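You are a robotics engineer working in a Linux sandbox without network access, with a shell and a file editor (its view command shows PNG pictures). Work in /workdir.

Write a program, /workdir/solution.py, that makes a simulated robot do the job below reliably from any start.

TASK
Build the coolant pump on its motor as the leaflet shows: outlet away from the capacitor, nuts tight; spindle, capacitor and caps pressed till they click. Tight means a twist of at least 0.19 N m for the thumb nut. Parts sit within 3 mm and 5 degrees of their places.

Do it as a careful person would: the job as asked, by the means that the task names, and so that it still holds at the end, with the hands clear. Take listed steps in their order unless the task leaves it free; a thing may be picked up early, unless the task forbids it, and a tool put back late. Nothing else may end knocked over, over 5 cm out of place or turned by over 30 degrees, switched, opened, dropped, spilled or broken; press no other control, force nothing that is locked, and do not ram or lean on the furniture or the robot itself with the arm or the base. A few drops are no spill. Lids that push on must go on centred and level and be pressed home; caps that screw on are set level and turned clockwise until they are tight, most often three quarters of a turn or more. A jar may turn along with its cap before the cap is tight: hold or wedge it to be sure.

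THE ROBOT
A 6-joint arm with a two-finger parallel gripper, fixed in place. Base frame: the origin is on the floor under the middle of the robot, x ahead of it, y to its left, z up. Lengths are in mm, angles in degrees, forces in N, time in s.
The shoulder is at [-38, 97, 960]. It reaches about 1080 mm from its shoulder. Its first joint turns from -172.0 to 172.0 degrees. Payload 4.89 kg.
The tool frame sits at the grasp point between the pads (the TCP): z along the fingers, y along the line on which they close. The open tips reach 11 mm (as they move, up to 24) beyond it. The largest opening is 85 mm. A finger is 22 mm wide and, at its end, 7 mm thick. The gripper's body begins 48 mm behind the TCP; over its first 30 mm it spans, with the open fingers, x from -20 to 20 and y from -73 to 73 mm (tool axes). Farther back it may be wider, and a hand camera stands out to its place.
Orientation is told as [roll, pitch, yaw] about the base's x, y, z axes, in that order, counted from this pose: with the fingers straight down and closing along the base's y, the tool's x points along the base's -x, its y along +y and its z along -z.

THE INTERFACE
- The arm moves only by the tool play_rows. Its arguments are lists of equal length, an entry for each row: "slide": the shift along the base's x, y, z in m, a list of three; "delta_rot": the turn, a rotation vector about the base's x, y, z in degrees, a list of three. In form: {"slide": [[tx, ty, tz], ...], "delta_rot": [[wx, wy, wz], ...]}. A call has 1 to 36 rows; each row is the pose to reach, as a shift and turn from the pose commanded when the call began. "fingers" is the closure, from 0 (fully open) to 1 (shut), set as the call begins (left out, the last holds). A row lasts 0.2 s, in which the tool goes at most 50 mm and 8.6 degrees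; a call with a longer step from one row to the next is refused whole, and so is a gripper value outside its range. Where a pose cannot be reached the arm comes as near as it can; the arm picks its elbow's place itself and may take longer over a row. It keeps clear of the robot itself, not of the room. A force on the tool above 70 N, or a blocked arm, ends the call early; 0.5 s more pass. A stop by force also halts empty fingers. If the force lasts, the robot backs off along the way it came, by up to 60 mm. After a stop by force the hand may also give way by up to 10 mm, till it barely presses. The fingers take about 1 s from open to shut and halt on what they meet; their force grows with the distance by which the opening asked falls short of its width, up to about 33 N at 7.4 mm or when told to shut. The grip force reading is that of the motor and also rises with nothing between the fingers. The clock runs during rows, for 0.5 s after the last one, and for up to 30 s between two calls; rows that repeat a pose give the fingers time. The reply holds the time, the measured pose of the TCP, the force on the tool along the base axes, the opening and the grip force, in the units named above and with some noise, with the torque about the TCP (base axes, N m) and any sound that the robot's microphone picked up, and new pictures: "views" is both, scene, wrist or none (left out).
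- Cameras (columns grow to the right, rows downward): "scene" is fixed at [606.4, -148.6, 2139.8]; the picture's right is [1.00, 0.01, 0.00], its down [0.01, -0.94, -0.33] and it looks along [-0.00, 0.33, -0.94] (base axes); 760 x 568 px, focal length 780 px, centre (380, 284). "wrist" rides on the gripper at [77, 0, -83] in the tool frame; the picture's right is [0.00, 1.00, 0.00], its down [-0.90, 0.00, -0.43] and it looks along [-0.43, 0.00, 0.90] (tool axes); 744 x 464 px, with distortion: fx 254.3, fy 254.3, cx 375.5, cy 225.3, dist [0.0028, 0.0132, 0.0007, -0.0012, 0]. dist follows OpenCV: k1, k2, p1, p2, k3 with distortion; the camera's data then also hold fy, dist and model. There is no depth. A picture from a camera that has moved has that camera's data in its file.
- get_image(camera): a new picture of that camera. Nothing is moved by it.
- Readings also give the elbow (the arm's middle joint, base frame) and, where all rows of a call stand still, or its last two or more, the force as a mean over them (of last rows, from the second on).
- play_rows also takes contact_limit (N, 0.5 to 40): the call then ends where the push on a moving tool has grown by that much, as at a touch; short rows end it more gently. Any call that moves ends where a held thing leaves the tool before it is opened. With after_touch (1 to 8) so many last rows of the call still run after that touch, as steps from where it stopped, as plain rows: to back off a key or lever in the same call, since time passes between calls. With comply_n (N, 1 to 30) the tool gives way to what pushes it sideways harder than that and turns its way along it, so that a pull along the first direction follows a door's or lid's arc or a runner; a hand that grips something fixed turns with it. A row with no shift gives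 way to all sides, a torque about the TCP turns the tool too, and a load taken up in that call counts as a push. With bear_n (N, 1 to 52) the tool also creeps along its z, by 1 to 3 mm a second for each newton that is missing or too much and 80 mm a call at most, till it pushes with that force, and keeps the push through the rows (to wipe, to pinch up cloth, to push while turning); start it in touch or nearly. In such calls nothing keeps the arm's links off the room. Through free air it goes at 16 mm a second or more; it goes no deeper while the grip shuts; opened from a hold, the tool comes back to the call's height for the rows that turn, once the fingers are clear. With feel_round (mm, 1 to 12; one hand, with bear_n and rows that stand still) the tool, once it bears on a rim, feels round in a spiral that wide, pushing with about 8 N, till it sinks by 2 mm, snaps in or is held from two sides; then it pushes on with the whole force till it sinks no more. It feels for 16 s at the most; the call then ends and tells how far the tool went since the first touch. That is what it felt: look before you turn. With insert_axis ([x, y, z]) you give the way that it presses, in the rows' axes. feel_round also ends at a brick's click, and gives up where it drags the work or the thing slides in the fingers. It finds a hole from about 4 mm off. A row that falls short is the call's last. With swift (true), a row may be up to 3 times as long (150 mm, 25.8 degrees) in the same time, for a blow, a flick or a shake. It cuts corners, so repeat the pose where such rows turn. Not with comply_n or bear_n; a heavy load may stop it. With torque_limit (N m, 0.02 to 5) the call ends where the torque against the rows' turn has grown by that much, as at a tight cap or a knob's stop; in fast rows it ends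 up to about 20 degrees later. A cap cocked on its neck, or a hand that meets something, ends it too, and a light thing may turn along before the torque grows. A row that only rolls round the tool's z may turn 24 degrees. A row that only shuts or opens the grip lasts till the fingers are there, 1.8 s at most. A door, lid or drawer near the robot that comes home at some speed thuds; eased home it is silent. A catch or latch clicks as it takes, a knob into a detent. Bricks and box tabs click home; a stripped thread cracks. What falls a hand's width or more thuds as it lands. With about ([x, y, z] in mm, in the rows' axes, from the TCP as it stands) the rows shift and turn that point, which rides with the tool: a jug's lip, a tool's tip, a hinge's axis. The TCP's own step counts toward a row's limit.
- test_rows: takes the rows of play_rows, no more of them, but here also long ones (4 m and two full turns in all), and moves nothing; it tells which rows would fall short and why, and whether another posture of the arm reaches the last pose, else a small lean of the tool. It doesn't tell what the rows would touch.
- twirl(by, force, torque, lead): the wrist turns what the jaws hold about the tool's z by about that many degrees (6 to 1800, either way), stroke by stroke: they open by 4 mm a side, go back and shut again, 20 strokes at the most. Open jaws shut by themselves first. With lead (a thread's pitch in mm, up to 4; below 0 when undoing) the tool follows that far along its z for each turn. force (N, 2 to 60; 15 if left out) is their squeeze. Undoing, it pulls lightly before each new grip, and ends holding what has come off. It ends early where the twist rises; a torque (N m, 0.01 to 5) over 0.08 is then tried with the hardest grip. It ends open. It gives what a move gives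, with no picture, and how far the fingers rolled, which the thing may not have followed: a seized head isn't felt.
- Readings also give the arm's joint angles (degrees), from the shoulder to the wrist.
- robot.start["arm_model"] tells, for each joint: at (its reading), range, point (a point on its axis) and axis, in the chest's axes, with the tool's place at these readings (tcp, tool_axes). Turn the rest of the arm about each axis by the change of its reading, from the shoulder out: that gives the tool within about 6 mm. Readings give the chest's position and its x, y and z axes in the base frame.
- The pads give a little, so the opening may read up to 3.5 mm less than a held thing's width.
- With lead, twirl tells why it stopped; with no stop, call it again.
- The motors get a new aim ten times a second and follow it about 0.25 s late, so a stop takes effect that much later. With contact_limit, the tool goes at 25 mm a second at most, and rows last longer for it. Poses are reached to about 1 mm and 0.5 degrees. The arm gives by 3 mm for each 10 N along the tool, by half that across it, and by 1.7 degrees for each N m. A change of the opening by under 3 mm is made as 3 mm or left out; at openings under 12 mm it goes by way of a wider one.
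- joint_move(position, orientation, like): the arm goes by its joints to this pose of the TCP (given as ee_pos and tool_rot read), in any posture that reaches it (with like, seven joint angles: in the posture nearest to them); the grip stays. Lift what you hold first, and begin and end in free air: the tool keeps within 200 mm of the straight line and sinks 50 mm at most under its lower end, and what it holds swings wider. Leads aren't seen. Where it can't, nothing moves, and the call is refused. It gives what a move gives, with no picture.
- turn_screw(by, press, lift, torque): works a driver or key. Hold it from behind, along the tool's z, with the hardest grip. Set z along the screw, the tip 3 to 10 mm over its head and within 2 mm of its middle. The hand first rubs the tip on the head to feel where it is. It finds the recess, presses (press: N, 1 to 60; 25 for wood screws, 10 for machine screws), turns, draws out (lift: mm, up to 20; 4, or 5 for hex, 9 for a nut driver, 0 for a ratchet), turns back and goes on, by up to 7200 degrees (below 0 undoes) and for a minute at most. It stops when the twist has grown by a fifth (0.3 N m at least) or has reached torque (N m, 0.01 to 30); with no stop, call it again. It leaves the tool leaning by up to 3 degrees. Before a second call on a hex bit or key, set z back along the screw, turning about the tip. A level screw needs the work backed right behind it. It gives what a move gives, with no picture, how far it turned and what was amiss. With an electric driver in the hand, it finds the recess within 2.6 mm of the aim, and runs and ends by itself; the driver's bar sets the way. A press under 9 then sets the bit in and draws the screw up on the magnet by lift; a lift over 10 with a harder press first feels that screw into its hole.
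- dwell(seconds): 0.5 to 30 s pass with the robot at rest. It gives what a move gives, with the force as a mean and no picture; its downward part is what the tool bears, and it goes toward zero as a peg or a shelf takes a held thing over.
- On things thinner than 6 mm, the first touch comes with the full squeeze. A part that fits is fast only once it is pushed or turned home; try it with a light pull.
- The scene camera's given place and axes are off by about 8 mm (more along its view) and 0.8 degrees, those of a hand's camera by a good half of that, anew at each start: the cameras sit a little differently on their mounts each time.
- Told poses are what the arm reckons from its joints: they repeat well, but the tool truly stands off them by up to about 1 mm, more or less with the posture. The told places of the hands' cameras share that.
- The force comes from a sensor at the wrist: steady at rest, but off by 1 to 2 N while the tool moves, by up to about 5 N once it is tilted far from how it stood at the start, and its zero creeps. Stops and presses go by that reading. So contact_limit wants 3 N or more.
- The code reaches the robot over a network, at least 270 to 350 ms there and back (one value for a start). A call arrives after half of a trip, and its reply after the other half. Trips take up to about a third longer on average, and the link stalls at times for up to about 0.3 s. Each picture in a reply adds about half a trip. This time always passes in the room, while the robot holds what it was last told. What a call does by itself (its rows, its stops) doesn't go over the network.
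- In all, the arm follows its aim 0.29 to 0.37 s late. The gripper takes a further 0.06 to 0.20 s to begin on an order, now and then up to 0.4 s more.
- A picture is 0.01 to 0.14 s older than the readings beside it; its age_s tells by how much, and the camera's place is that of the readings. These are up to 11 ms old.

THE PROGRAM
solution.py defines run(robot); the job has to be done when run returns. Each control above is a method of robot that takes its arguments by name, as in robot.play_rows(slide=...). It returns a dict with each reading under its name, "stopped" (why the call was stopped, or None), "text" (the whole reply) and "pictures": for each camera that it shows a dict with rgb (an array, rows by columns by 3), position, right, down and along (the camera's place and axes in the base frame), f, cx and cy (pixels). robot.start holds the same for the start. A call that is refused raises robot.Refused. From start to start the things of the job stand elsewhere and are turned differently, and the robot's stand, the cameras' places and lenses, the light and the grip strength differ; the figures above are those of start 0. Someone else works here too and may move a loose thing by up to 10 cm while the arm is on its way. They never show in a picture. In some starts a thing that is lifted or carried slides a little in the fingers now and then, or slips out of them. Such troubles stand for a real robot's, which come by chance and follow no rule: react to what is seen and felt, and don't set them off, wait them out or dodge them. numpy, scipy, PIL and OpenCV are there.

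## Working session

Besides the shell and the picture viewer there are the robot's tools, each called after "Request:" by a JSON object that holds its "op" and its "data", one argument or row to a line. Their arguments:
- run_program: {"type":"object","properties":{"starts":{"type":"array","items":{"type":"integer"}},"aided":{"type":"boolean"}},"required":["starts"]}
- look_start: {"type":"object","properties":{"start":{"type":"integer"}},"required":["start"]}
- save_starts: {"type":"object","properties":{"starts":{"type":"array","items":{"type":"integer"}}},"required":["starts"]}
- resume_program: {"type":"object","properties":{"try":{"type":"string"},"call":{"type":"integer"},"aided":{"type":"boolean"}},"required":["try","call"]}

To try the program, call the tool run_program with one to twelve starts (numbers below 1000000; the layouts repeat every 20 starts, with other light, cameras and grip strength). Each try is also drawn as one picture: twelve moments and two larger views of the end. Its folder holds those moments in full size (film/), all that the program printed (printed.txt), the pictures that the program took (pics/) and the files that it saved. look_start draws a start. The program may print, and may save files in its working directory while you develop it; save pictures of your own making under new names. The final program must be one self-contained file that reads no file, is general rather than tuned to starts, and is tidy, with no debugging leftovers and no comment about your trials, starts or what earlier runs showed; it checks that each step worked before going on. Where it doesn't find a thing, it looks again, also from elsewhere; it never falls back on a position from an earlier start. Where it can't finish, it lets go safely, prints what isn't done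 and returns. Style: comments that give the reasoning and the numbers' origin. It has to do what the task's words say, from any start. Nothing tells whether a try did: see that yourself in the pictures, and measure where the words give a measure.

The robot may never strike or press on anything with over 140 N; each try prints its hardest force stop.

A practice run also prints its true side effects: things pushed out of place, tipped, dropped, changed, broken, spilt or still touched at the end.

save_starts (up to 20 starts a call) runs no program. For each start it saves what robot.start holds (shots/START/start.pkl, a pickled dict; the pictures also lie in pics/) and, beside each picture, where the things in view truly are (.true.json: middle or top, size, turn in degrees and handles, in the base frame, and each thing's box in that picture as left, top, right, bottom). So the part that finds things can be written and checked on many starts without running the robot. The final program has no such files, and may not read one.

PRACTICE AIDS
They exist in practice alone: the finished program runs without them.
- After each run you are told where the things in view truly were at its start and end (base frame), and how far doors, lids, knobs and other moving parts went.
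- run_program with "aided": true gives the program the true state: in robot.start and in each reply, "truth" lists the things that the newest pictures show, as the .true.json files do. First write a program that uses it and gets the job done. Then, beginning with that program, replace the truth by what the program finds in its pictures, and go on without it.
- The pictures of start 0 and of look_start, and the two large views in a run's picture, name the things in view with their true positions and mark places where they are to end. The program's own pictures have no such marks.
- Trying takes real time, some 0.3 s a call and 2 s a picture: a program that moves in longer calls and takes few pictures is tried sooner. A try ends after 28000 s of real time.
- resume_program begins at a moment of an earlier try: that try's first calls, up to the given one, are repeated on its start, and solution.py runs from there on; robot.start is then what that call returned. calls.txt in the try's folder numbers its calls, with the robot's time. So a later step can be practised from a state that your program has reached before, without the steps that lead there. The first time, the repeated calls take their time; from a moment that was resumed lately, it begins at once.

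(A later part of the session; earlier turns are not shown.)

```bash
cd /workdir; cat dev/lg.sh; cat dev/d_drop.py; ls runs | tail -30; cat dev/show.py | head -60
```

```text
#!/bin/sh
# lg.sh RUN K [K2]: the log of steps K..K2
awk -v a=$2 -v b=${3:-$2} 'BEGIN{k=0} k>=a && k<=b {print} /== state/{k=$5} /== state 9 /{k=11}' runs/$1/log.txt | grep -v "pump d\|tour\|survey \|pump views" | cut -c1-${W:-140}


import sys; sys.path.insert(0,'/workdir')
from dev.job import *
def run(robot):
    n=int(os.getcwd().split('start')[-1]); rng=np.random.default_rng(n)
    modes=('rise','near','carry','hover')
    drive(robot,globals(),drops={k:(modes[(n+i)%4],rng.random()) for i,k in enumerate(((1,2,4)[n%3],5,7,11,13))},skip=(9,10),drags=(3,8,12,13) if n%4==0 else ())
032_start71
032_start72
032_start73
032_start74
032_start75
033_start100
033_start101
033_start102
033_start103
033_start104
033_start105
033_start106
033_start110
033_start116
033_start117
033_start118
033_start119
035_start104
036_start120
036_start122
036_start123
036_start125
036_start127
036_start128
036_start129
036_start131
036_start132
036_start133
036_start134
036_start135
from dev.tools import *
from dev import job
import core,glob
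np.set_printoptions(precision=2,suppress=True,linewidth=160)
def openrun(d):
    S=job.shots(d); L=pickle.load(open(f'runs/{d}/lens.pkl','rb'))
    lens=Lens(S[0][2]['pictures']['wrist']); lens.mount=L['mount']; lens.gains=L['gains']
    return {c:r for _,c,r in S},lens,L
def state(d,k):
    st=job.load(vars(core),f'runs/{d}/state_{k}.pkl'); b=Bench(); b.__dict__.update(st['bench']); return b,st
def logged(d,word): return [(int(l[1:].split()[0]),l) for l in open(f'runs/{d}/log.txt') if l[0]=='[' and word in l]
```

```bash
cd /workdir; sh dev/lg.sh 036_start123 13 | head -90
```

```text
[504 2635] inspect capacitor -> capacitor at [188.6 662.1 762.7] err [0.6 0.1 0.7] lean 89/90 sh 0.64 ev 203
[512 2671] hold d [-0.2  0.   0.1] 0 sh 0.65 0.01 w 24.50 at [188.6 662.  807.1] err [0.6 0.  0.1] lean 89/90
[512 2671] picked tilt 39.18 slant -50.00 width 24.50
[514 2699] hold d [-0.1  0.   0.1] 0 sh 0.64 0.01 w 24.50 at [438.5 300.6 968.6] err [-0.5 -0.4 -0.4] lean 0/1
[515 2701] DROP hover [438.3 300.7 844.2] from goal [-0. -0. 10.]
[518 2706] TROUBLE Trouble('the part slipped out of the fingers')
[530 2747] recovered [('apacitor', 442.0, 304.0, 860.0, 9)]
[532 2766] locate [ 0.9  0.1 -1.9] 1.23 0.54 1.00
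[536 2780] push -0.16 91.22 0.00 False
[537 2782] push 6.57 90.92 0.00 False
[538 2784] push 15.10 90.12 0.00 False
[539 2786] push 21.34 88.82 0.00 False
[540 2787] push 31.55 88.72 0.00 False
[541 2789] push 41.34 88.62 0.00 False
[542 2791] push 48.90 88.42 0.00 False
[543 2793] push 51.92 88.32 0.00 False
[548 2804] locate [0.1 0.2 2.1] 1.46 0.56 1.00
[552 2816] push 0.22 88.72 0.00 False
[553 2818] push 9.87 88.62 0.00 False
[554 2819] push 19.28 88.32 0.00 False
[555 2821] push 29.25 88.22 0.00 False
[556 2823] push 37.43 87.82 0.00 False
[557 2825] push 47.27 87.62 0.00 False
[558 2827] push 52.01 87.52 0.00 False
[563 2838] locate [ 2.5 -0.3 10.2] 1.62 0.65 1.00
[567 2850] push 0.06 88.02 0.00 False
[568 2851] push 9.46 87.92 0.00 False
[569 2853] push 19.44 87.82 0.00 False
[570 2855] push 29.13 87.62 0.00 False
[571 2857] push 39.23 87.52 0.00 False
[572 2859] push 48.58 87.32 0.00 False
[573 2861] push 51.82 87.22 0.00 False
[578 2872] locate [ 0.1  0.3 11.9] 3.36 0.71 1.00
[582 2883] push 0.82 87.62 0.00 False
[583 2885] push 9.61 87.52 0.00 False
[584 2887] push 19.63 87.42 0.00 False
[585 2889] push 29.26 87.32 0.00 False
[586 2891] push 38.78 87.12 0.00 False
[587 2893] push 47.09 86.92 0.00 False
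[588 2894] push 51.99 86.82 0.00 False
[593 2906] locate [-0.   0.1 10.5] 3.44 0.70 1.00
[597 2917] push 0.02 87.02 0.00 False
[598 2919] push 9.17 86.92 0.00 False
[599 2921] push 19.08 86.82 0.00 False
[600 2923] push 28.89 86.52 0.00 False
[601 2925] push 36.17 86.02 0.00 False
[602 2927] push 45.93 85.92 0.00 False
[603 2929] push 50.92 85.72 0.00 False
[606 2936] FAILED 13
[609 2943] == state 14 call 609 real 3990
```

```bash
cd /workdir; sh dev/lg.sh 036_start135 11 | head -70
```

```text
[412 2101] inspect port cap -> port cap at [536.6 330.6 747.2] err [-0.4 -0.4 -0.8] lean 0/0 sh 0.84 ev 205
[419 2128] hold d [-0.1 -0.3  0.2] 0 sh 0.50 0.06 w 28.10 at [536.7 330.5 791.2] err [-0.3  0.5 -0.8] lean 0/0
[419 2128] picked tilt -0.00 slant 0.00 width 28.10
[419 2128] DROP carry [540.8 469.8 951.2] from goal [ -1.7 -62.2  34.8]
[422 2135] TROUBLE Trouble('the part slipped out of the fingers')
[431 2166] recovered [('port cap', 613.0, 110.0, 748.0, 0), ('port cap', 537.0, 330.0, 792.0, 0), ('port cap', 539.0, 462.0, 760.0, 180)]
[433 2189] locate [ 3.  -0.9  0.9] 2.67 0.26 0.00
[437 2212] inspect port cap -> port cap at [612.7 110.5 746.8] err [-0.3  0.5 -1.2] lean 0/0 sh 0.82 ev 198
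[443 2230] hold d [-0.4 -0.1  0.2] 0 sh 0.54 0.04 w 27.60 at [613.  110.6 791.4] err [-0.   0.6 -1.6] lean 0/0
[443 2230] picked tilt -0.00 slant 0.00 width 27.60
[444 2254] hold d [-0.3 -0.   0.1] 0 sh 0.55 0.01 w 27.60 at [542.9 532.  964.4] err [-0.1  0.  -1.6] lean 0/0
[445 2256] hold d [-0.4  0.   0.1] 0 sh 0.59 0.02 w 27.60 at [543.1 532.  934.9] err [ 0.1 -0.  -1.1] lean 0/0
[447 2262] lower False 167.45 [ 0.1 -0.4  1.2] off [0.8 0.2] False
[448 2264] lower False 165.45 [-1.2 -1.9 12.5] off [1.1 0.2] False
[452 2273] locate [0.6 0.2 1. ] 0.60 0.84 1.00
[456 2284] push 0.25 166.38 0.00 False
[457 2286] push 7.10 166.08 0.00 False
[458 2287] push 14.99 165.88 0.00 False
[459 2289] push 22.25 164.88 0.00 True
[464 2299] locate [ 0.4  0.3 -0.4] 0.68 0.86 1.00
[464 2299] == state 12 call 464 real 3179
```

```bash
cd /workdir; sh dev/lg.sh 036_start135 12 | head -60
```

```text
[481 2410] inspect port cap -> port cap at [538.  461.6 759.9] err [-1.  -0.4 -0.1] lean 180/180 sh 0.76 ev 245
[482 2428] TROUBLE NoWay('there is no clear way for the arm')
[491 2459] recovered [('port cap', 543.0, 532.0, 913.0, 0), ('port cap', 539.0, 462.0, 760.0, 180)]
[500 2545] inspect port cap -> port cap at [537.9 461.5 760.1] err [-1.1 -0.5  0.1] lean 180/180 sh 0.74 ev 227
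[501 2563] TROUBLE NoWay('there is no clear way for the arm')
[510 2594] recovered [('port cap', 543.0, 532.0, 913.0, 0), ('port cap', 539.0, 462.0, 760.0, 180)]
[519 2677] inspect port cap -> port cap at [538.1 461.3 760.4] err [-0.9 -0.7  0.4] lean 180/180 sh 0.74 ev 232
[522 2691] inspect port cap -> thumb nut at [553.5 451.9 765.3] err [   9.5  -29.1 -125.7] lean 95/0 sh 0.51 ev 59
[525 2706] inspect port cap -> thumb nut at [604.4 496.  764.2] err [  60.4   15.  -126.8] lean 86/0 sh 0.57 ev 98
[529 2752] inspect port cap -> port cap at [538.3 461.6 759.3] err [-0.7 -0.4 -0.7] lean 0/180 sh 0.70 ev 86
[533 2782] inspect thumb nut -> thumb nut at [659.1 305.9 757.5] err [-0.9  0.9 -0.5] lean 0/8 sh 0.59 ev 86
[537 2807] inspect thumb nut -> thumb nut at [737.8 192.6 757.3] err [-0.2  0.6  0.3] lean 0/0 sh 0.73 ev 149
[588 3010] inspect port cap -> None
[591 3048] inspect port cap -> port cap at [537.8 461.5 760.4] err [-1.2 -0.5  0.4] lean 180/180 sh 0.74 ev 231
[592 3064] TROUBLE NoWay('there is no clear way for the arm')
[601 3096] recovered [('port cap', 543.0, 532.0, 913.0, 0), ('port cap', 539.0, 462.0, 760.0, 180)]
[610 3176] inspect port cap -> port cap at [538.  461.6 758.7] err [-1.  -0.4 -1.3] lean 180/180 sh 0.75 ev 193
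[613 3192] inspect port cap -> thumb nut at [555.3 450.8 769.6] err [  11.3  -30.2 -121.4] lean 101/0 sh 0.58 ev 104
[616 3229] inspect port cap -> thumb nut at [603.2 493.5 767. ] err [  59.2   12.5 -124. ] lean 77/0 sh 0.59 ev 110
[620 3256] inspect thumb nut -> thumb nut at [659.1 305.5 757.6] err [-0.9  0.5 -0.4] lean 8/8 sh 0.68 ev 131
[624 3281] inspect thumb nut -> thumb nut at [737.7 192.7 757.1] err [-0.3  0.7  0.1] lean 0/0 sh 0.75 ev 162
[627 3295] inspect thumb nut -> port cap at [537.9 461.5 760. ] err [-1.1 -0.5  0. ] lean 0/180 sh 0.75 ev 157
[630 3311] inspect thumb nut -> thumb nut at [604.3 493.9 767.9] err [  60.3   12.9 -123.1] lean 76/0 sh 0.61 ev 109
[682 3519] inspect port cap -> thumb nut at [602.3 493.8 765.5] err [  58.3   12.8 -125.5] lean 86/0 sh 0.55 ev 87
[685 3537] inspect port cap -> port cap at [537.9 461.5 760.3] err [-1.1 -0.5  0.3] lean 180/180 sh 0.74 ev 228
[686 3556] TROUBLE NoWay('there is no clear way for the arm')
[695 3588] recovered [('port cap', 543.0, 532.0, 913.0, 0), ('port cap', 539.0, 462.0, 760.0, 180)]
[704 3668] inspect port cap -> port cap at [537.9 461.5 760. ] err [-1.1 -0.5 -0. ] lean 180/180 sh 0.73 ev 225
[707 3682] inspect port cap -> thumb nut at [553.6 452.2 765.2] err [   9.6  -28.8 -125.8] lean 94/0 sh 0.50 ev 53
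[710 3719] inspect port cap -> thumb nut at [600.9 490.6 767.2] err [  56.9    9.6 -123.8] lean 78/0 sh 0.58 ev 94
[713 3733] inspect port cap -> thumb nut at [576.4 471.4 763.3] err [  32.4   -9.6 -127.7] lean 75/0 sh 0.48 ev 42
[717 3761] inspect thumb nut -> thumb nut at [737.7 192.6 757.1] err [-0.3  0.6  0.1] lean 0/0 sh 0.75 ev 159
[720 3779] inspect thumb nut -> thumb nut at [658.9 305.3 758. ] err [-1.1  0.3 -0. ] lean 8/8 sh 0.67 ev 123
[723 3792] inspect thumb nut -> port cap at [538.  461.8 759.1] err [-1.  -0.2 -0.9] lean 0/180 sh 0.77 ev 81
[726 3809] inspect thumb nut -> thumb nut at [604.3 493.9 767.3] err [  60.3   12.9 -123.7] lean 76/0 sh 0.60 ev 113
[729 3824] inspect thumb nut -> thumb nut at [574.6 473.4 767.2] err [  30.6   -7.6 -123.8] lean 96/0 sh 0.48 ev 43
[781 4027] inspect port cap -> None
[784 4066] inspect port cap -> thumb nut at [604.5 494.4 767.5] err [  60.5   13.4 -123.5] lean 77/0 sh 0.59 ev 101
[787 4082] inspect port cap -> port cap at [538.  461.5 760. ] err [-1.  -0.5  0. ] lean 180/180 sh 0.75 ev 238
[788 4101] TROUBLE NoWay('there is no clear way for the arm')
[797 4132] recovered [('port cap', 543.0, 532.0, 913.0, 0), ('port cap', 539.0, 462.0, 760.0, 180)]
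[806 4213] inspect port cap -> port cap at [538.  461.6 759.7] err [-1.  -0.4 -0.3] lean 180/180 sh 0.76 ev 241
[809 4228] inspect port cap -> thumb nut at [552.2 450.5 766.8] err [   8.2  -30.5 -124.2] lean 94/0 sh 0.51 ev 60
[812 4244] inspect port cap -> thumb nut at [604.1 495.5 763.6] err [  60.1   14.5 -127.4] lean 85/0 sh 0.58 ev 106
[816 4295] inspect thumb nut -> thumb nut at [659.1 305.5 757.9] err [-0.9  0.5 -0.1] lean 8/8 sh 0.70 ev 137
[820 4320] inspect thumb nut -> thumb nut at [737.9 192.6 756.9] err [-0.1  0.6 -0.1] lean 0/0 sh 0.74 ev 155
[823 4334] inspect thumb nut -> port cap at [537.9 461.6 758.8] err [-1.1 -0.4 -1.2] lean 0/180 sh 0.76 ev 93
[826 4350] inspect thumb nut -> thumb nut at [604.3 494.1 767.2] err [  60.3   13.1 -123.8] lean 76/0 sh 0.59 ev 110
[880 4562] inspect port cap -> port cap at [538.  461.5 759.4] err [-1.  -0.5 -0.6] lean 180/180 sh 0.76 ev 242
[881 4580] TROUBLE NoWay('there is no clear way for the arm')
[881 4580] FAILED 12
[883 4586] == state 13 call 883 real 5917
```

```bash
cd /workdir; sh dev/lg.sh 036_start131 0 13 | grep -v "push\|lower\|hold d\|locate" | head -120
```

```text
[18 80] recovered [('gnet can', 317.0, 327.0, 760.0, 0)]
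[22 127] inspect magnet can -> magnet can at [316.9 326.5 759.2] err [-0.1 -0.5 -0.8] lean 0/0 sh 0.56 ev 554
[28 146] picked tilt -0.00 slant 0.00 width 57.80
[39 186] == state 1 call 39 real 359
[43 204] inspect spindle -> spindle at [383.2 514.8 782.1] err [ 0.2 -1.2  0.1] lean 0/0 sh 0.54 ev 94
[50 229] picked tilt 0.00 slant 0.00 width 6.10
[61 267] == state 2 call 61 real 440
[65 287] inspect thrust washer -> thrust washer at [342.3 471.2 761.2] err [ 0.3 -0.8  0.2] lean 0/0 sh 0.65 ev 83
[73 314] picked tilt 0.00 slant 0.00 width 17.90
[85 351] == state 3 call 85 real 525
[89 372] inspect impeller -> impeller at [375.1 753.7 757.3] err [ 0.1 -0.3 -0.7] lean 0/0 sh 0.74 ev 166
[95 397] picked tilt -0.00 slant 0.00 width 41.00
[117 473] == state 4 call 117 real 701
[121 493] inspect thrust washer -> thrust washer at [298.3 512.  761.2] err [ 0.3 -0.   0.2] lean 0/0 sh 0.64 ev 83
[128 517] picked tilt 0.00 slant 0.00 width 17.50
[129 527] TROUBLE Trouble('the part slipped out of the fingers')
[141 570] recovered [('t washer', 520.0, 397.0, 829.0, 0), ('t washer', 426.0, 440.0, 753.0, 180)]
[147 629] inspect thrust washer -> None
[150 645] inspect thrust washer -> None
[157 689] inspect thrust washer -> thrust washer at [426.5 440.  751.3] err [ 0.5  0.  -1.7] lean 0/180 sh 0.83 ev 108
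[157 689] TROUBLE Trouble('there is no way to take hold of the thrust washer')
[171 748] recovered [('t washer', 520.0, 397.0, 829.0, 0), ('t washer', 426.0, 440.0, 753.0, 180)]
[175 799] inspect thrust washer -> None
[179 823] inspect thrust washer -> None
[186 868] inspect thrust washer -> thrust washer at [426.5 439.8 751.8] err [ 0.5 -0.2 -1.2] lean 0/180 sh 0.83 ev 109
[186 868] TROUBLE Trouble('there is no way to take hold of the thrust washer')
[199 923] recovered [('t washer', 520.0, 397.0, 829.0, 0), ('t washer', 426.0, 440.0, 753.0, 180)]
[203 976] inspect thrust washer -> None
[207 1000] inspect thrust washer -> None
[214 1043] inspect thrust washer -> thrust washer at [426.4 440.  751.2] err [ 0.4 -0.  -1.8] lean 0/180 sh 0.83 ev 106
[214 1043] TROUBLE Trouble('there is no way to take hold of the thrust washer')
[227 1096] recovered [('t washer', 520.0, 397.0, 829.0, 0), ('t washer', 426.0, 440.0, 753.0, 180)]
[231 1147] inspect thrust washer -> None
[235 1170] inspect thrust washer -> None
[242 1215] inspect thrust washer -> thrust washer at [426.6 440.  751.5] err [ 0.6  0.  -1.5] lean 0/180 sh 0.84 ev 110
[242 1215] TROUBLE Trouble('there is no way to take hold of the thrust washer')
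[242 1215] FAILED 4
[246 1234] == state 5 call 246 real 1706
[250 1254] inspect seal -> seal at [357.3 641.4 761.1] err [ 0.3 -0.6 -0.9] lean 0/0 sh 0.67 ev 263
[257 1287] picked tilt -0.00 slant 0.00 width 5.70
[257 1287] DROP rise [400.1 572.  840.9] from goal [-120.6  176.1  -33. ]
[260 1293] TROUBLE Trouble('the part slipped out of the fingers')
[271 1332] recovered [('ing seal', 395.0, 588.0, 770.0, 39)]
[277 1388] inspect seal -> seal at [396.4 587.  768.1] err [ 1.4 -1.  -1.9] lean 39/39 sh 0.72 ev 324
[285 1423] TROUBLE Trouble('the seal has slid in the fingers')
[293 1460] set down tilt 38.66 None at [123.  634.  759.9] err [ -3.    0.  -55.1] lean 44/36
[302 1495] recovered [('ing seal', 119.0, 633.0, 742.0, 0)]
[306 1545] inspect seal -> seal at [119.5 632.7 740.6] err [ 0.5 -0.3 -1.4] lean 0/0 sh 0.74 ev 326
[313 1566] picked tilt 0.00 slant 0.00 width 5.70
[324 1611] == state 6 call 324 real 2078
[327 1623] inspect casing -> casing at [828.4 255.8 785.7] err [ 0.4 -0.2 -1.3] lean 0/0 sh 0.62 ev 955
[335 1651] picked tilt -0.00 slant 0.00 width 20.90
[356 1726] == state 7 call 356 real 2234
[360 1745] inspect thumb nut -> thumb nut at [620.9 322.  747.4] err [-0.1  0.   0.4] lean 0/0 sh 0.73 ev 155
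[367 1778] picked tilt 0.00 slant 0.00 width 23.90
[367 1778] DROP near [605.3 342.8 939.5] from goal [ 34.9 -46.2  46.8]
[370 1784] TROUBLE Trouble('the part slipped out of the fingers')
[382 1829] recovered []
[387 1875] inspect thumb nut -> thumb nut at [577.  316.  748.4] lean 180 sh 0.61 ev 134
[395 1920] picked tilt 55.00 slant -125.00 width 24.30
[402 1955] set down tilt -25.00 100 at [558.  274.  753.6] err [ -1.   -1.  -49.4] lean 100/100
[407 1978] inspect thumb nut -> thumb nut at [556.9 273.7 752.3] err [-0.1  0.7 -0.7] lean 90/90 sh 0.47 ev 38
[415 2014] picked tilt -10.43 slant -100.00 width 24.70
[421 2043] set down tilt -10.00 90 at [558.  274.  752.4] err [  0.    0.  -50.6] lean 90/90
[426 2067] inspect thumb nut -> thumb nut at [553.  273.8 751.1] err [-0.  -0.2 -0.9] lean 91/90 sh 0.54 ev 75
[434 2102] picked tilt -9.11 slant -100.00 width 23.90
[440 2117] set down tilt -10.00 90 at [558.  274.  752.4] err [  0.    0.  -50.6] lean 90/89
[445 2141] inspect thumb nut -> thumb nut at [557.7 274.2 751.9] err [-0.3  0.2 -0.1] lean 91/90 sh 0.54 ev 79
[453 2177] picked tilt -9.03 slant -100.00 width 23.90
[459 2192] set down tilt -10.00 90 at [558.  274.  752.4] err [  0.   -1.  -50.6] lean 90/89
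[464 2216] inspect thumb nut -> thumb nut at [557.7 274.6 750.8] err [-0.3 -0.4 -1.2] lean 90/90 sh 0.52 ev 68
[473 2253] picked tilt -9.72 slant -100.00 width 23.90
[479 2268] set down tilt -10.00 90 at [558.  274.  752.4] err [  1.    0.  -50.6] lean 90/90
[484 2292] inspect thumb nut -> thumb nut at [556.6 274.  752.1] err [-0.4  0.  -0.9] lean 91/90 sh 0.55 ev 81
[492 2328] picked tilt -9.45 slant -100.00 width 24.30
[498 2343] set down tilt -10.00 90 at [558.  274.  752.4] err [  1.    0.  -50.6] lean 90/89
[498 2343] TROUBLE Trouble('the thumb nut could not be set upright')
[511 2391] recovered [('humb nut', 672.0, 50.0, 747.0, 0), ('humb nut', 552.0, 275.0, 752.0, 90), ('humb nut', 683.0, 418.0, 747.0, 0), ('hu
[515 2437] inspect thumb nut -> thumb nut at [552.4 274.5 751.4] err [ 0.4 -0.5 -0.6] lean 91/90 sh 0.52 ev 68
[523 2472] picked tilt -9.24 slant -100.00 width 23.90
[529 2488] set down tilt -10.00 90 at [558.  274.  752.4] err [  0.    0.  -51.6] lean 90/89
[534 2512] inspect thumb nut -> thumb nut at [559.4 274.3 752.3] err [-0.6  0.3 -0.7] lean 91/90 sh 0.53 ev 72
[544 2551] picked tilt -9.06 slant -100.00 width 24.30
[550 2566] set down tilt -10.00 90 at [558.  274.  752.4] err [  0.   -1.  -50.6] lean 90/89
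[555 2590] inspect thumb nut -> thumb nut at [563.  274.7 751.6] err [-0.  -0.3 -0.4] lean 91/90 sh 0.54 ev 79
[563 2627] picked tilt -9.43 slant -100.00 width 23.90
[569 2642] set down tilt -10.00 90 at [558.  274.  752.4] err [  0.   -1.  -50.6] lean 90/89
[574 2667] inspect thumb nut -> thumb nut at [558.4 275.4 750.9] err [ 0.4 -0.6 -1.1] lean 90/90 sh 0.55 ev 84
[582 2703] picked tilt -9.52 slant -100.00 width 23.90
[588 2719] set down tilt -10.00 90 at [558.  274.  752.4] err [  0.   -0.  -51.6] lean 90/89
[593 2743] inspect thumb nut -> thumb nut at [557.7 274.8 751.5] err [-0.3 -0.2 -0.5] lean 90/90 sh 0.54 ev 76
[602 2781] picked tilt -9.52 slant -100.00 width 23.90
[608 2796] set down tilt -10.00 90 at [558.  274.  752.4] err [  0.    0.  -50.6] lean 91/90
[613 2820] inspect thumb nut -> thumb nut at [557.9 273.6 751.9] err [-0.1 -0.4 -0.1] lean 91/90 sh 0.53 ev 74
[623 2860] picked tilt -9.38 slant -100.00 width 23.90
[629 2875] set down tilt -10.00 90 at [558.  274.  752.4] err [  0.   -1.  -50.6] lean 90/90
[629 2875] TROUBLE Trouble('the thumb nut could not be set upright')
[642 2924] recovered [('humb nut', 672.0, 50.0, 747.0, 0), ('humb nut', 558.0, 275.0, 752.0, 90), ('humb nut', 683.0, 418.0, 747.0, 0), ('hu
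[646 2968] inspect thumb nut -> thumb nut at [558.2 274.6 751.7] err [ 0.2 -0.4 -0.3] lean 91/90 sh 0.53 ev 72
[656 3007] picked tilt -9.45 slant -100.00 width 23.90
[662 3022] set down tilt -10.00 90 at [558.  274.  752.4] err [  0.   -1.  -51.6] lean 90/90
[667 3046] inspect thumb nut -> thumb nut at [558.4 274.9 750.6] err [ 0.4 -0.1 -1.4] lean 90/90 sh 0.53 ev 75
[675 3082] picked tilt -9.50 slant -100.00 width 23.90
[681 3098] set down tilt -10.00 90 at [558.  274.  752.4] err [  0.    0.  -51.6] lean 90/89
[686 3122] inspect thumb nut -> thumb nut at [557.9 274.4 751.3] err [-0.1 -0.6 -0.7] lean 91/90 sh 0.55 ev 81
[695 3159] picked tilt -9.32 slant -100.00 width 23.90
[701 3175] set down tilt -10.00 90 at [558.  274.  752.4] err [  0.    0.  -50.6] lean 90/87
[706 3199] inspect thumb nut -> thumb nut at [557.8 274.7 751.9] err [-0.2 -0.3 -0.1] lean 91/90 sh 0.53 ev 73
[714 3235] picked tilt -9.34 slant -100.00 width 23.90
[720 3250] set down tilt -10.00 90 at [558.  274.  752.4] err [  1.    0.  -50.6] lean 90/89
[725 3275] inspect thumb nut -> thumb nut at [556.9 274.2 752. ] err [-0.1  0.2 -1. ] lean 91/90 sh 0.53 ev 71
[734 3314] picked tilt -9.41 slant -100.00 width 23.90
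[740 3330] set down tilt -10.00 90 at [558.  274.  752.4] err [  0.    0.  -50.6] lean 90/89
[745 3354] inspect thumb nut -> thumb nut at [558.1 274.8 751.3] err [ 0.1 -0.2 -0.7] lean 91/90 sh 0.56 ev 89
[753 3390] picked tilt -9.35 slant -100.00 width 23.90
[759 3405] set down tilt -10.00 90 at [558.  274.  752.4] err [  0.    0.  -50.6] lean 90/90
[759 3405] TROUBLE Trouble('the thumb nut could not be set upright')
[773 3459] recovered [('humb nut', 672.0, 50.0, 747.0, 0), ('humb nut', 558.0, 274.0, 752.0, 90), ('humb nut', 683.0, 418.0, 747.0, 0), ('hu
[777 3505] inspect thumb nut -> thumb nut at [557.7 274.2 751.3] err [-0.3  0.2 -0.7] lean 91/90 sh 0.52 ev 67
[785 3541] TROUBLE Trouble('the part slipped out of the fingers')
```

```bash
cd /workdir; cat dev/t50.py dev/t51.py dev/t60.py; cat dev/job.py
```

```text
from dev.show import *
import types
def fitter(d,k):
    n=int(d.split('start')[-1]); R,lens,L=openrun(d); b,st=state(d,k)
    f=Fitter(types.SimpleNamespace(start=pickle.load(open(f'shots/{n%20}/start.pkl','rb')))); f.bench=b; f.lens=lens; f.built=b.pump.shape; f.calibrated=True
    return f
if __name__=='__main__':
    f=fitter('031_start64',1); step=STEPS[1]; b=f.bench
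    lying=resting(SPINDLE,turn(93*Y),np.array([300,300,740.]))
    for slant in (-55,-50,-45,-40,-35,-30,-20,20,30,35,40,45,50,55):
        for spin in (0,180):
            spun=turn(spin*Z); T=lying@spun@turn(slant*Y)@DOWN
            if TILTS[0]<=tilt_of(T)<=TILTS[1]+8:
                for grip,depth in slanted_grips(SPINDLE,SPINDLE.bands[0],slant,[lying@spun])[:1]:
                    o=[]
                    for s in range(0,360,90):
                        low=f.place(step,step.release+3,s)@grip; pts,room=hand_points(13)
                        o.append(gaps(apply(low,pts),room,[b.pump]).min())
                    pts,room=hand_points(13); W=apply(lying@spun@grip,pts)
                    print(slant,'tilt',round(tilt_of(T)),'depth %.1f'%depth,'grip',apply(grip,[0,0,fingertip(6)]),'pump gaps',np.array(o),'mat gap other than pads %.1f'%(W[room>0,2]-room[room>0]-740).min(),[f.arm.reaches(f.place(step,80,s)@grip) for s in range(0,360,90)])
from dev.t50 import *
import time,multiprocessing as mp
def choose(f,step,part,moves):
    cost,grip=f.direct_grip(step,part); found=[(cost-3,grip,None,None)]; c0=cost
    rests = SPINDLE_RESTS if step.shape is SPINDLE else {k: c for k, c in RESTS.items() if k < lean(part.pose) + 45}
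    for goal,extra in rests.items() if cost>4.5+2*moves else ():
        if extra<min(e[0] for e in found): found+=[(c+extra,*r,goal) for c,*r in f.grips(part,span(180,5),goal)[:1]]
    return c0,min(found,key=lambda e:e[0])
def can_drag(f,part):
    class Ok(Exception): pass
    def stop(*a,**k): raise Ok()
    f.arm.set_fingers=stop
    try: f.drag(part)
    except Ok: return True
    except Trouble: return False
def chain(f,step,T):
    b=f.bench; sh=step.shape; txt=''; t0=time.time()
    for moves in range(5):
        part=Thing(sh,T,1.); b.parts.append(part)
        c0,(c,grip,tilt,goal)=choose(f,step,part,moves); b.parts.remove(part)
        if c==np.inf: txt+=' NO GRIP'+(' (drag ok)' if can_drag(f,part) else ' NO DRAG'); break
        txt+=f' [lean {lean(T):.0f} direct {c0:.1f} -> goal {goal} cost {c:.1f} tilt {tilt_of(T@grip):.0f} slant {tilt_of(grip):.0f}'
        if goal is None: txt+=']'; break
        f.held=Thing(sh,inverse(grip)); f.arm.aim=moved(T@grip,45*Z); pl=goal==RAMP and f.ramps(tilt) or f.free_places(tilt); f.held=None
        txt+=f' places {len(pl)}]'
        if not pl: txt+=' NO PLACE'; break
        T=pl[0]@inverse(grip); L=lean(T)
        to={12:0,100:90,90:75 if sh is IMPELLER else 69 if sh is CAN else 90}.get(goal,None)
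        if goal==RAMP and min(x.distance(apply(T,sh.core[0])).min() for x in b.boards)>2: to=93
        if to is not None: T=resting(sh,turn(unit(np.cross(Z,T[:3,2]))*(to-L))@T,np.r_[apply(T,sh.middle)[:2],740])
    return txt+f' {time.time()-t0:.0f}s'
def g(d):
    cv2.setNumThreads(1); f=fitter(d,1); step=STEPS[1]; b=f.bench; b.parts=[p for p in b.parts if p.shape is not SPINDLE]; rng=np.random.default_rng(1); out=[]
    while len(out)<3:
        c=np.r_[b.pump.middle[:2]+rng.uniform(-250,250,2),740]; T=resting(SPINDLE,turn(rng.uniform(0,360)*Z)@turn(93*Y),c)
        if b.inside(c)>30 and min(t.distance(apply(T,SPINDLE.hull)).min() for t in b.others())>1: out.append(f'{d[-2:]} {c[:2].round()}'+chain(f,step,T))
    for ln in (25,47):
        T=b.pump.pose@turn(rng.uniform(0,360)*Z)@shift(-(2 if ln==25 else 12),0,82 if ln==25 else 84)@turn(ln*Y); out.append(f'{d[-2:]} in can'+chain(f,step,T))
    return out
if __name__=='__main__':
    with mp.Pool(2) as P:
        for o in P.imap(g,['031_start%d'%s for s in (64,65,66,67)]): print('\n'.join(o),flush=True)
from dev.show import *
import sys,time
def tourviews(d,which=0):
    S=job.shots(d); L=pickle.load(open(f'runs/{d}/lens.pkl','rb'))
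    lens=Lens(S[0][2]['pictures']['wrist']); lens.mount=L['mount']; lens.gains=L['gains']
    groups=[];last=None
    for tag,n,r in S:
        if tag.endswith('survey/tour') or tag.endswith('survey') and abs(r['ee_pos'][2]-1050)<2 and abs(r['tool_rot'][0])+abs(r['tool_rot'][1])<2:
            if last is None or n>last+2: groups.append([])
            groups[-1].append(r); last=n
    return [View(r,lens) for r in groups[which]],lens,len(groups)
def top(b,views,name='/workdir/v/a.png',extra=()):
    c,h=b.whole(); plan=Plan(c,h+60,1.6); acc=0;ws=1e-3
    for v in views:
        w=plan.weight(v,v.free(),BENCH)**3; acc=acc+w[...,None]*plan.lay(v,v.image,BENCH); ws=ws+w
    im=(acc/ws[...,None]).clip(0,255).astype('u1')[:,:,::-1].copy()
    px=lambda P:((np.asarray(P)[...,:2]-plan.corner)/plan.cell).round().astype(np.int32)
    cv2.polylines(im,[px(b.outline[:,0])],True,(255,255,0),1)
    for t in list(b.others())+list(extra):
        cv2.polylines(im,[cv2.convexHull(px(apply(t.pose,t.shape.hull)))],True,(255,0,255),1)
    im=im[::-1].copy()
    for t in b.others():
        u,v=px(t.middle); cv2.putText(im,t.shape.name[-6:],(int(u),int(im.shape[0]-v)),0,.4,(0,0,255),1)
    cv2.imwrite(name,im)
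if __name__=='__main__':
    d=sys.argv[1]; n=int(d.split('start')[-1]); views,lens,k=tourviews(d,int(sys.argv[2]))
    st=pickle.load(open(f'shots/{n%20}/start.pkl','rb')); base=Kinematics(st).points[0]*(1,1,0)
    b=Bench(); b.wanted=[s.shape for s in STEPS]; b.find_mat(views); b.find_pump(views,False); b.find_boards(views); b.find_leaflet(views,base)
    print(len(views),k,b.pump.pose[:3,3],[(x.shape.name,x.pose[:3,3]) for x in b.boards],b.leaflet.pose[:3,3],heading(b.leaflet.pose[:3,0]))
    top(b,views)
"""dev driver: runs the steps, logs against the truth, pickles the state after each step (state_K.pkl)."""
from dev.rec import *
import glob,os,io,traceback,json
G={}
LOG=[]
def log(*a):
    fm=lambda x:f'{x:.2f}' if isinstance(x,float) else '('+' '.join(map(fm,x))+')' if isinstance(x,tuple) else str(x)
    s=' '.join(map(fm,a))
    f=G.get('fitter'); pre=f"[{G['rec'].n} {f.arm.reply['t']:.0f}] " if f else ''
    if a[0]=='TROUBLE' and 'ValueError' in s: s+=traceback.format_exc()[-700:]
    if a[0]=='slide': G['slide']=a[1]; return
    open('log.txt','a').write(pre+s+'\n')
NAMES={'magnet can':'magnet can','spindle':'ceramic spindle','thrust washer':'thrust washer','impeller':'magnet impeller','seal':'casing seal','casing':'pump casing','thumb nut':'thumb nut','port cap':'port cap','capacitor':'motor capacitor'}
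def versus(g,shape,T):
    """estimate minus truth (aided only)"""
    tr=G['rec'].truth
    m=g['apply'](T,shape.middle+((17.5,0,0) if shape.name=='casing' else 0))
    c=[t for t in tr or [] if t['name']==NAMES.get(shape.name)]
    if not c: return f"at {m} lean {g['lean'](T):.0f}"
    t=min(c,key=lambda t:np.linalg.norm(m-t['centre']))
    return f"at {m} err {m-t['centre']} lean {g['lean'](T):.0f}/{t['tilt']}"
def save(g,f,k):
    class P(pickle.Pickler):
        def persistent_id(s,o):
            if type(o).__name__=='Shape':
                for n,v in g.items():
                    if v is o: return ('g',n)
                return ('new',o.name,[(type(x).__name__,x.__dict__) for x in o.solids],o.colours)
            if type(o).__name__=='Thing': return ('thing',id(o),o.__dict__)
    P(open(f'state_{k}.pkl','wb')).dump(dict(bench=f.bench.__dict__,mount=f.lens.mount,gains=f.lens.gains,k=k,n=G['rec'].n,t=f.arm.reply['t'],pos=f.arm.reply['ee_pos']))
def load(g,path):
    seen={}
    class U(pickle.Unpickler):
        def persistent_load(s,p):
            if p[0]=='g': return g[p[1]]
            if p[0]=='new':
                so=[]
                for n,d in p[2]: x=object.__new__(g[n]); x.__dict__.update(d); so.append(x)
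                return g['Shape'](p[1],so,p[3],is_round=False)
            if p[1] not in seen:
                x=g['Thing'](p[2]['shape'],p[2]['pose']); x.__dict__.update(p[2]); seen[p[1]]=x
            return seen[p[1]]
    return U(open(path,'rb')).load()
def instrument(g,f):
    def wrap(obj,name,after):
        fn=getattr(obj,name)
        def w(*a,**k):
            old=G['rec'].tag; G['rec'].tag=(old+'/'+name)[-60:]
            try: r=fn(*a,**k)
            finally: G['rec'].tag=old
            after(r,*a,**k); return r
        setattr(obj,name,w)
    wrap(f,'survey',lambda r,*a:log('survey',' '.join(f'{p.shape.name[-7:]}{tuple(p.middle[:2].round().astype(int).tolist())}'+('' if p.sure or p.stock else '?') for p in f.bench.parts)))
    wrap(f,'inspect',lambda r,p:log('inspect',p.shape.name,'->',r and f"{r.shape.name} {versus(g,r.shape,r.pose)} sh {r.share:.2f} ev {r.evidence:.0f}"))
    wrap(f,'pick',lambda r,p,gr:log('picked tilt',g['tilt_of'](p.pose@gr),'slant',g['tilt_of'](gr),'width',f.arm.width))
    wrap(f,'set_down',lambda r,t,goal=None:log('set down tilt',t,goal,versus(g,r.shape,r.pose)))
    wrap(f,'recover',lambda r,*a:log('recovered',[(t['name'][-8:],*t['centre'],t['tilt']) for t in G['rec'].seen.values() if t['name']==NAMES[g['STEPS'][G['k']].shape.name]])); wrap(f,'insert',lambda r,*a:None); wrap(f,'drag',lambda r,p:log('dragged',f.arm.force)); wrap(f,'pump_views',lambda r:log('pump views')); wrap(f,'tour',lambda r,*a:log('tour',len(r))); wrap(f,'centre_seal',lambda r:log('centred'))
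    fn=f.check_hold
    def ch(view):
        b=f.grasp; m=f.held.shape.middle
        try: fn(view)
        finally:
            a=f.held.pose
            log('hold d',g['apply'](a,m)-g['apply'](b,m),round(g['turn_between'](b,a)[1]),'sh',f.held.share,G.get('slide'),'w',f.arm.width,versus(g,f.held.shape,view.tool@a))
            G['holds'].append((G['rec'].n,f.held.shape.name,b,a))
    f.check_hold=ch; G['holds']=[]
    fp=f.bench.follow_pump
    def follow(*a,**k):
        b=f.bench.pump.pose; fp(*a,**k); p=f.bench.pump
        log('pump d',(p.pose-b)[:3,3],g['turn_between'](b,p.pose)[2],'sh',p.share)
    f.bench.follow_pump=follow
def begin(robot,g):
    rec=G['rec']=Rec(robot); f=G['fitter']=g['Fitter'](rec); k=0
    f.bench.wanted=[s.shape for s in g['STEPS']]
    if robot.start['t']>0:
        start=os.getcwd().split('start')[-1]
        for p in sorted(glob.glob(f'/workdir/runs/*_start{start}/state_*.pkl'),reverse=True):
            st=load(g,p)
            if abs(st['t']-robot.start['t'])<1e-3 and np.allclose(st['pos'],robot.start['ee_pos'],atol=.3): break
        else: raise Exception('no state for t=%s'%robot.start['t'])
        f.bench.__dict__.update({a:b for a,b in st['bench'].items() if not callable(b)}); f.lens.mount=st['mount']; f.lens.gains=st['gains']; k=st['k']; rec.n=st['n']; f.built=f.bench.pump.shape; f.calibrated=True
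    return rec,f,k
def drive(robot,g,last=14,force=(),extra=None,drops={},skip=(),drags=()):
    rec,f,k0=begin(robot,g); t=time.time(); k=k0
    instrument(g,f); follow=f.bench.__dict__['follow_pump']
    force=set(force); ins=f.insert
    def insert(step):
        if k in force: force.discard(k); raise g['Trouble']('forced')
        return ins(step)
    f.insert=insert
    play=f.arm.play; drops=dict(drops); rng=np.random.default_rng(int(os.getcwd().split('start')[-1])); picked=[None]
    def dplay(poses,**o):
        if not f.held: picked[0]=f.arm.aim[:3,3]
        if f.held and k in drops and 'fingers' not in o:
            mode,u=drops[k]; st=g['STEPS'][k]; goal=f.place(st,st.entry)[:3,3]
            for j,P in enumerate(poses):
                foot=(P@f.held.pose)[:3,3]; d=np.hypot(*(foot-goal)[:2]); a=P[:3,3]-picked[0]
                if {'rise':a[2]>10+110*u,'carry':np.hypot(*a[:2])>u*d+20,'near':d<25+70*u,'hover':d<5 and foot[2]-goal[2]<8+40*u}[mode]:
                    del drops[k]; log('DROP',mode,foot,'from goal',foot-goal)
                    if j: play(poses[:j])
                    try: play((poses[j:]+poses[-1:]*3)[:3],fingers=1-min(f.arm.width+10,85)/85)
                    except g['Trouble']: pass
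                    f.arm.play=play
                    try: f.arm.set_fingers(f.arm.width); 
                    finally: f.arm.play=dplay
                    raise g['Trouble']('the part slipped out of the fingers')
        return play(poses,**o)
    f.arm.play=dplay
    def checkpoint(k):
        del f.bench.__dict__['follow_pump']; save(g,f,k); f.bench.follow_pump=follow; log('== state',k,'call',rec.n,'real',round(time.time()-t)); pickle.dump(dict(mount=f.lens.mount,gains=f.lens.gains,holds=G['holds']),open('lens.pkl','wb'))
    try:
        for k in range(k0,last):
            if k in skip: continue
            rec.tag=str(k); G['k']=k
            if k in drags:
                try: f.drag(f.find(g['STEPS'][k].shape))
                except g['Trouble'] as e: log('DRAG TROUBLE',repr(e))
            try: f.do(g['STEPS'][k])
            except g['Trouble']:
                if not skip: raise
                print('step',k,'FAILED'); log('FAILED',k); f.stand_clear(); f.expect(g['STEPS'][k],None)
                if k in (0,1,6): break
            checkpoint(k+1)
            if extra: extra(f,k)
        print('all done')
    except Exception as e:
        print('step',k,repr(e)); log(traceback.format_exc()[-900:])
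    finally:
        try: f.stand_clear()
        except Exception as e: log(traceback.format_exc()[-900:])
        print('t',f.arm.reply['t'],'real',round(time.time()-t),'in calls',round(rec.wall),'pics',len(rec.shots))
        rec.save(); pickle.dump(dict(mount=f.lens.mount,gains=f.lens.gains,holds=G['holds']),open('lens.pkl','wb'))
```

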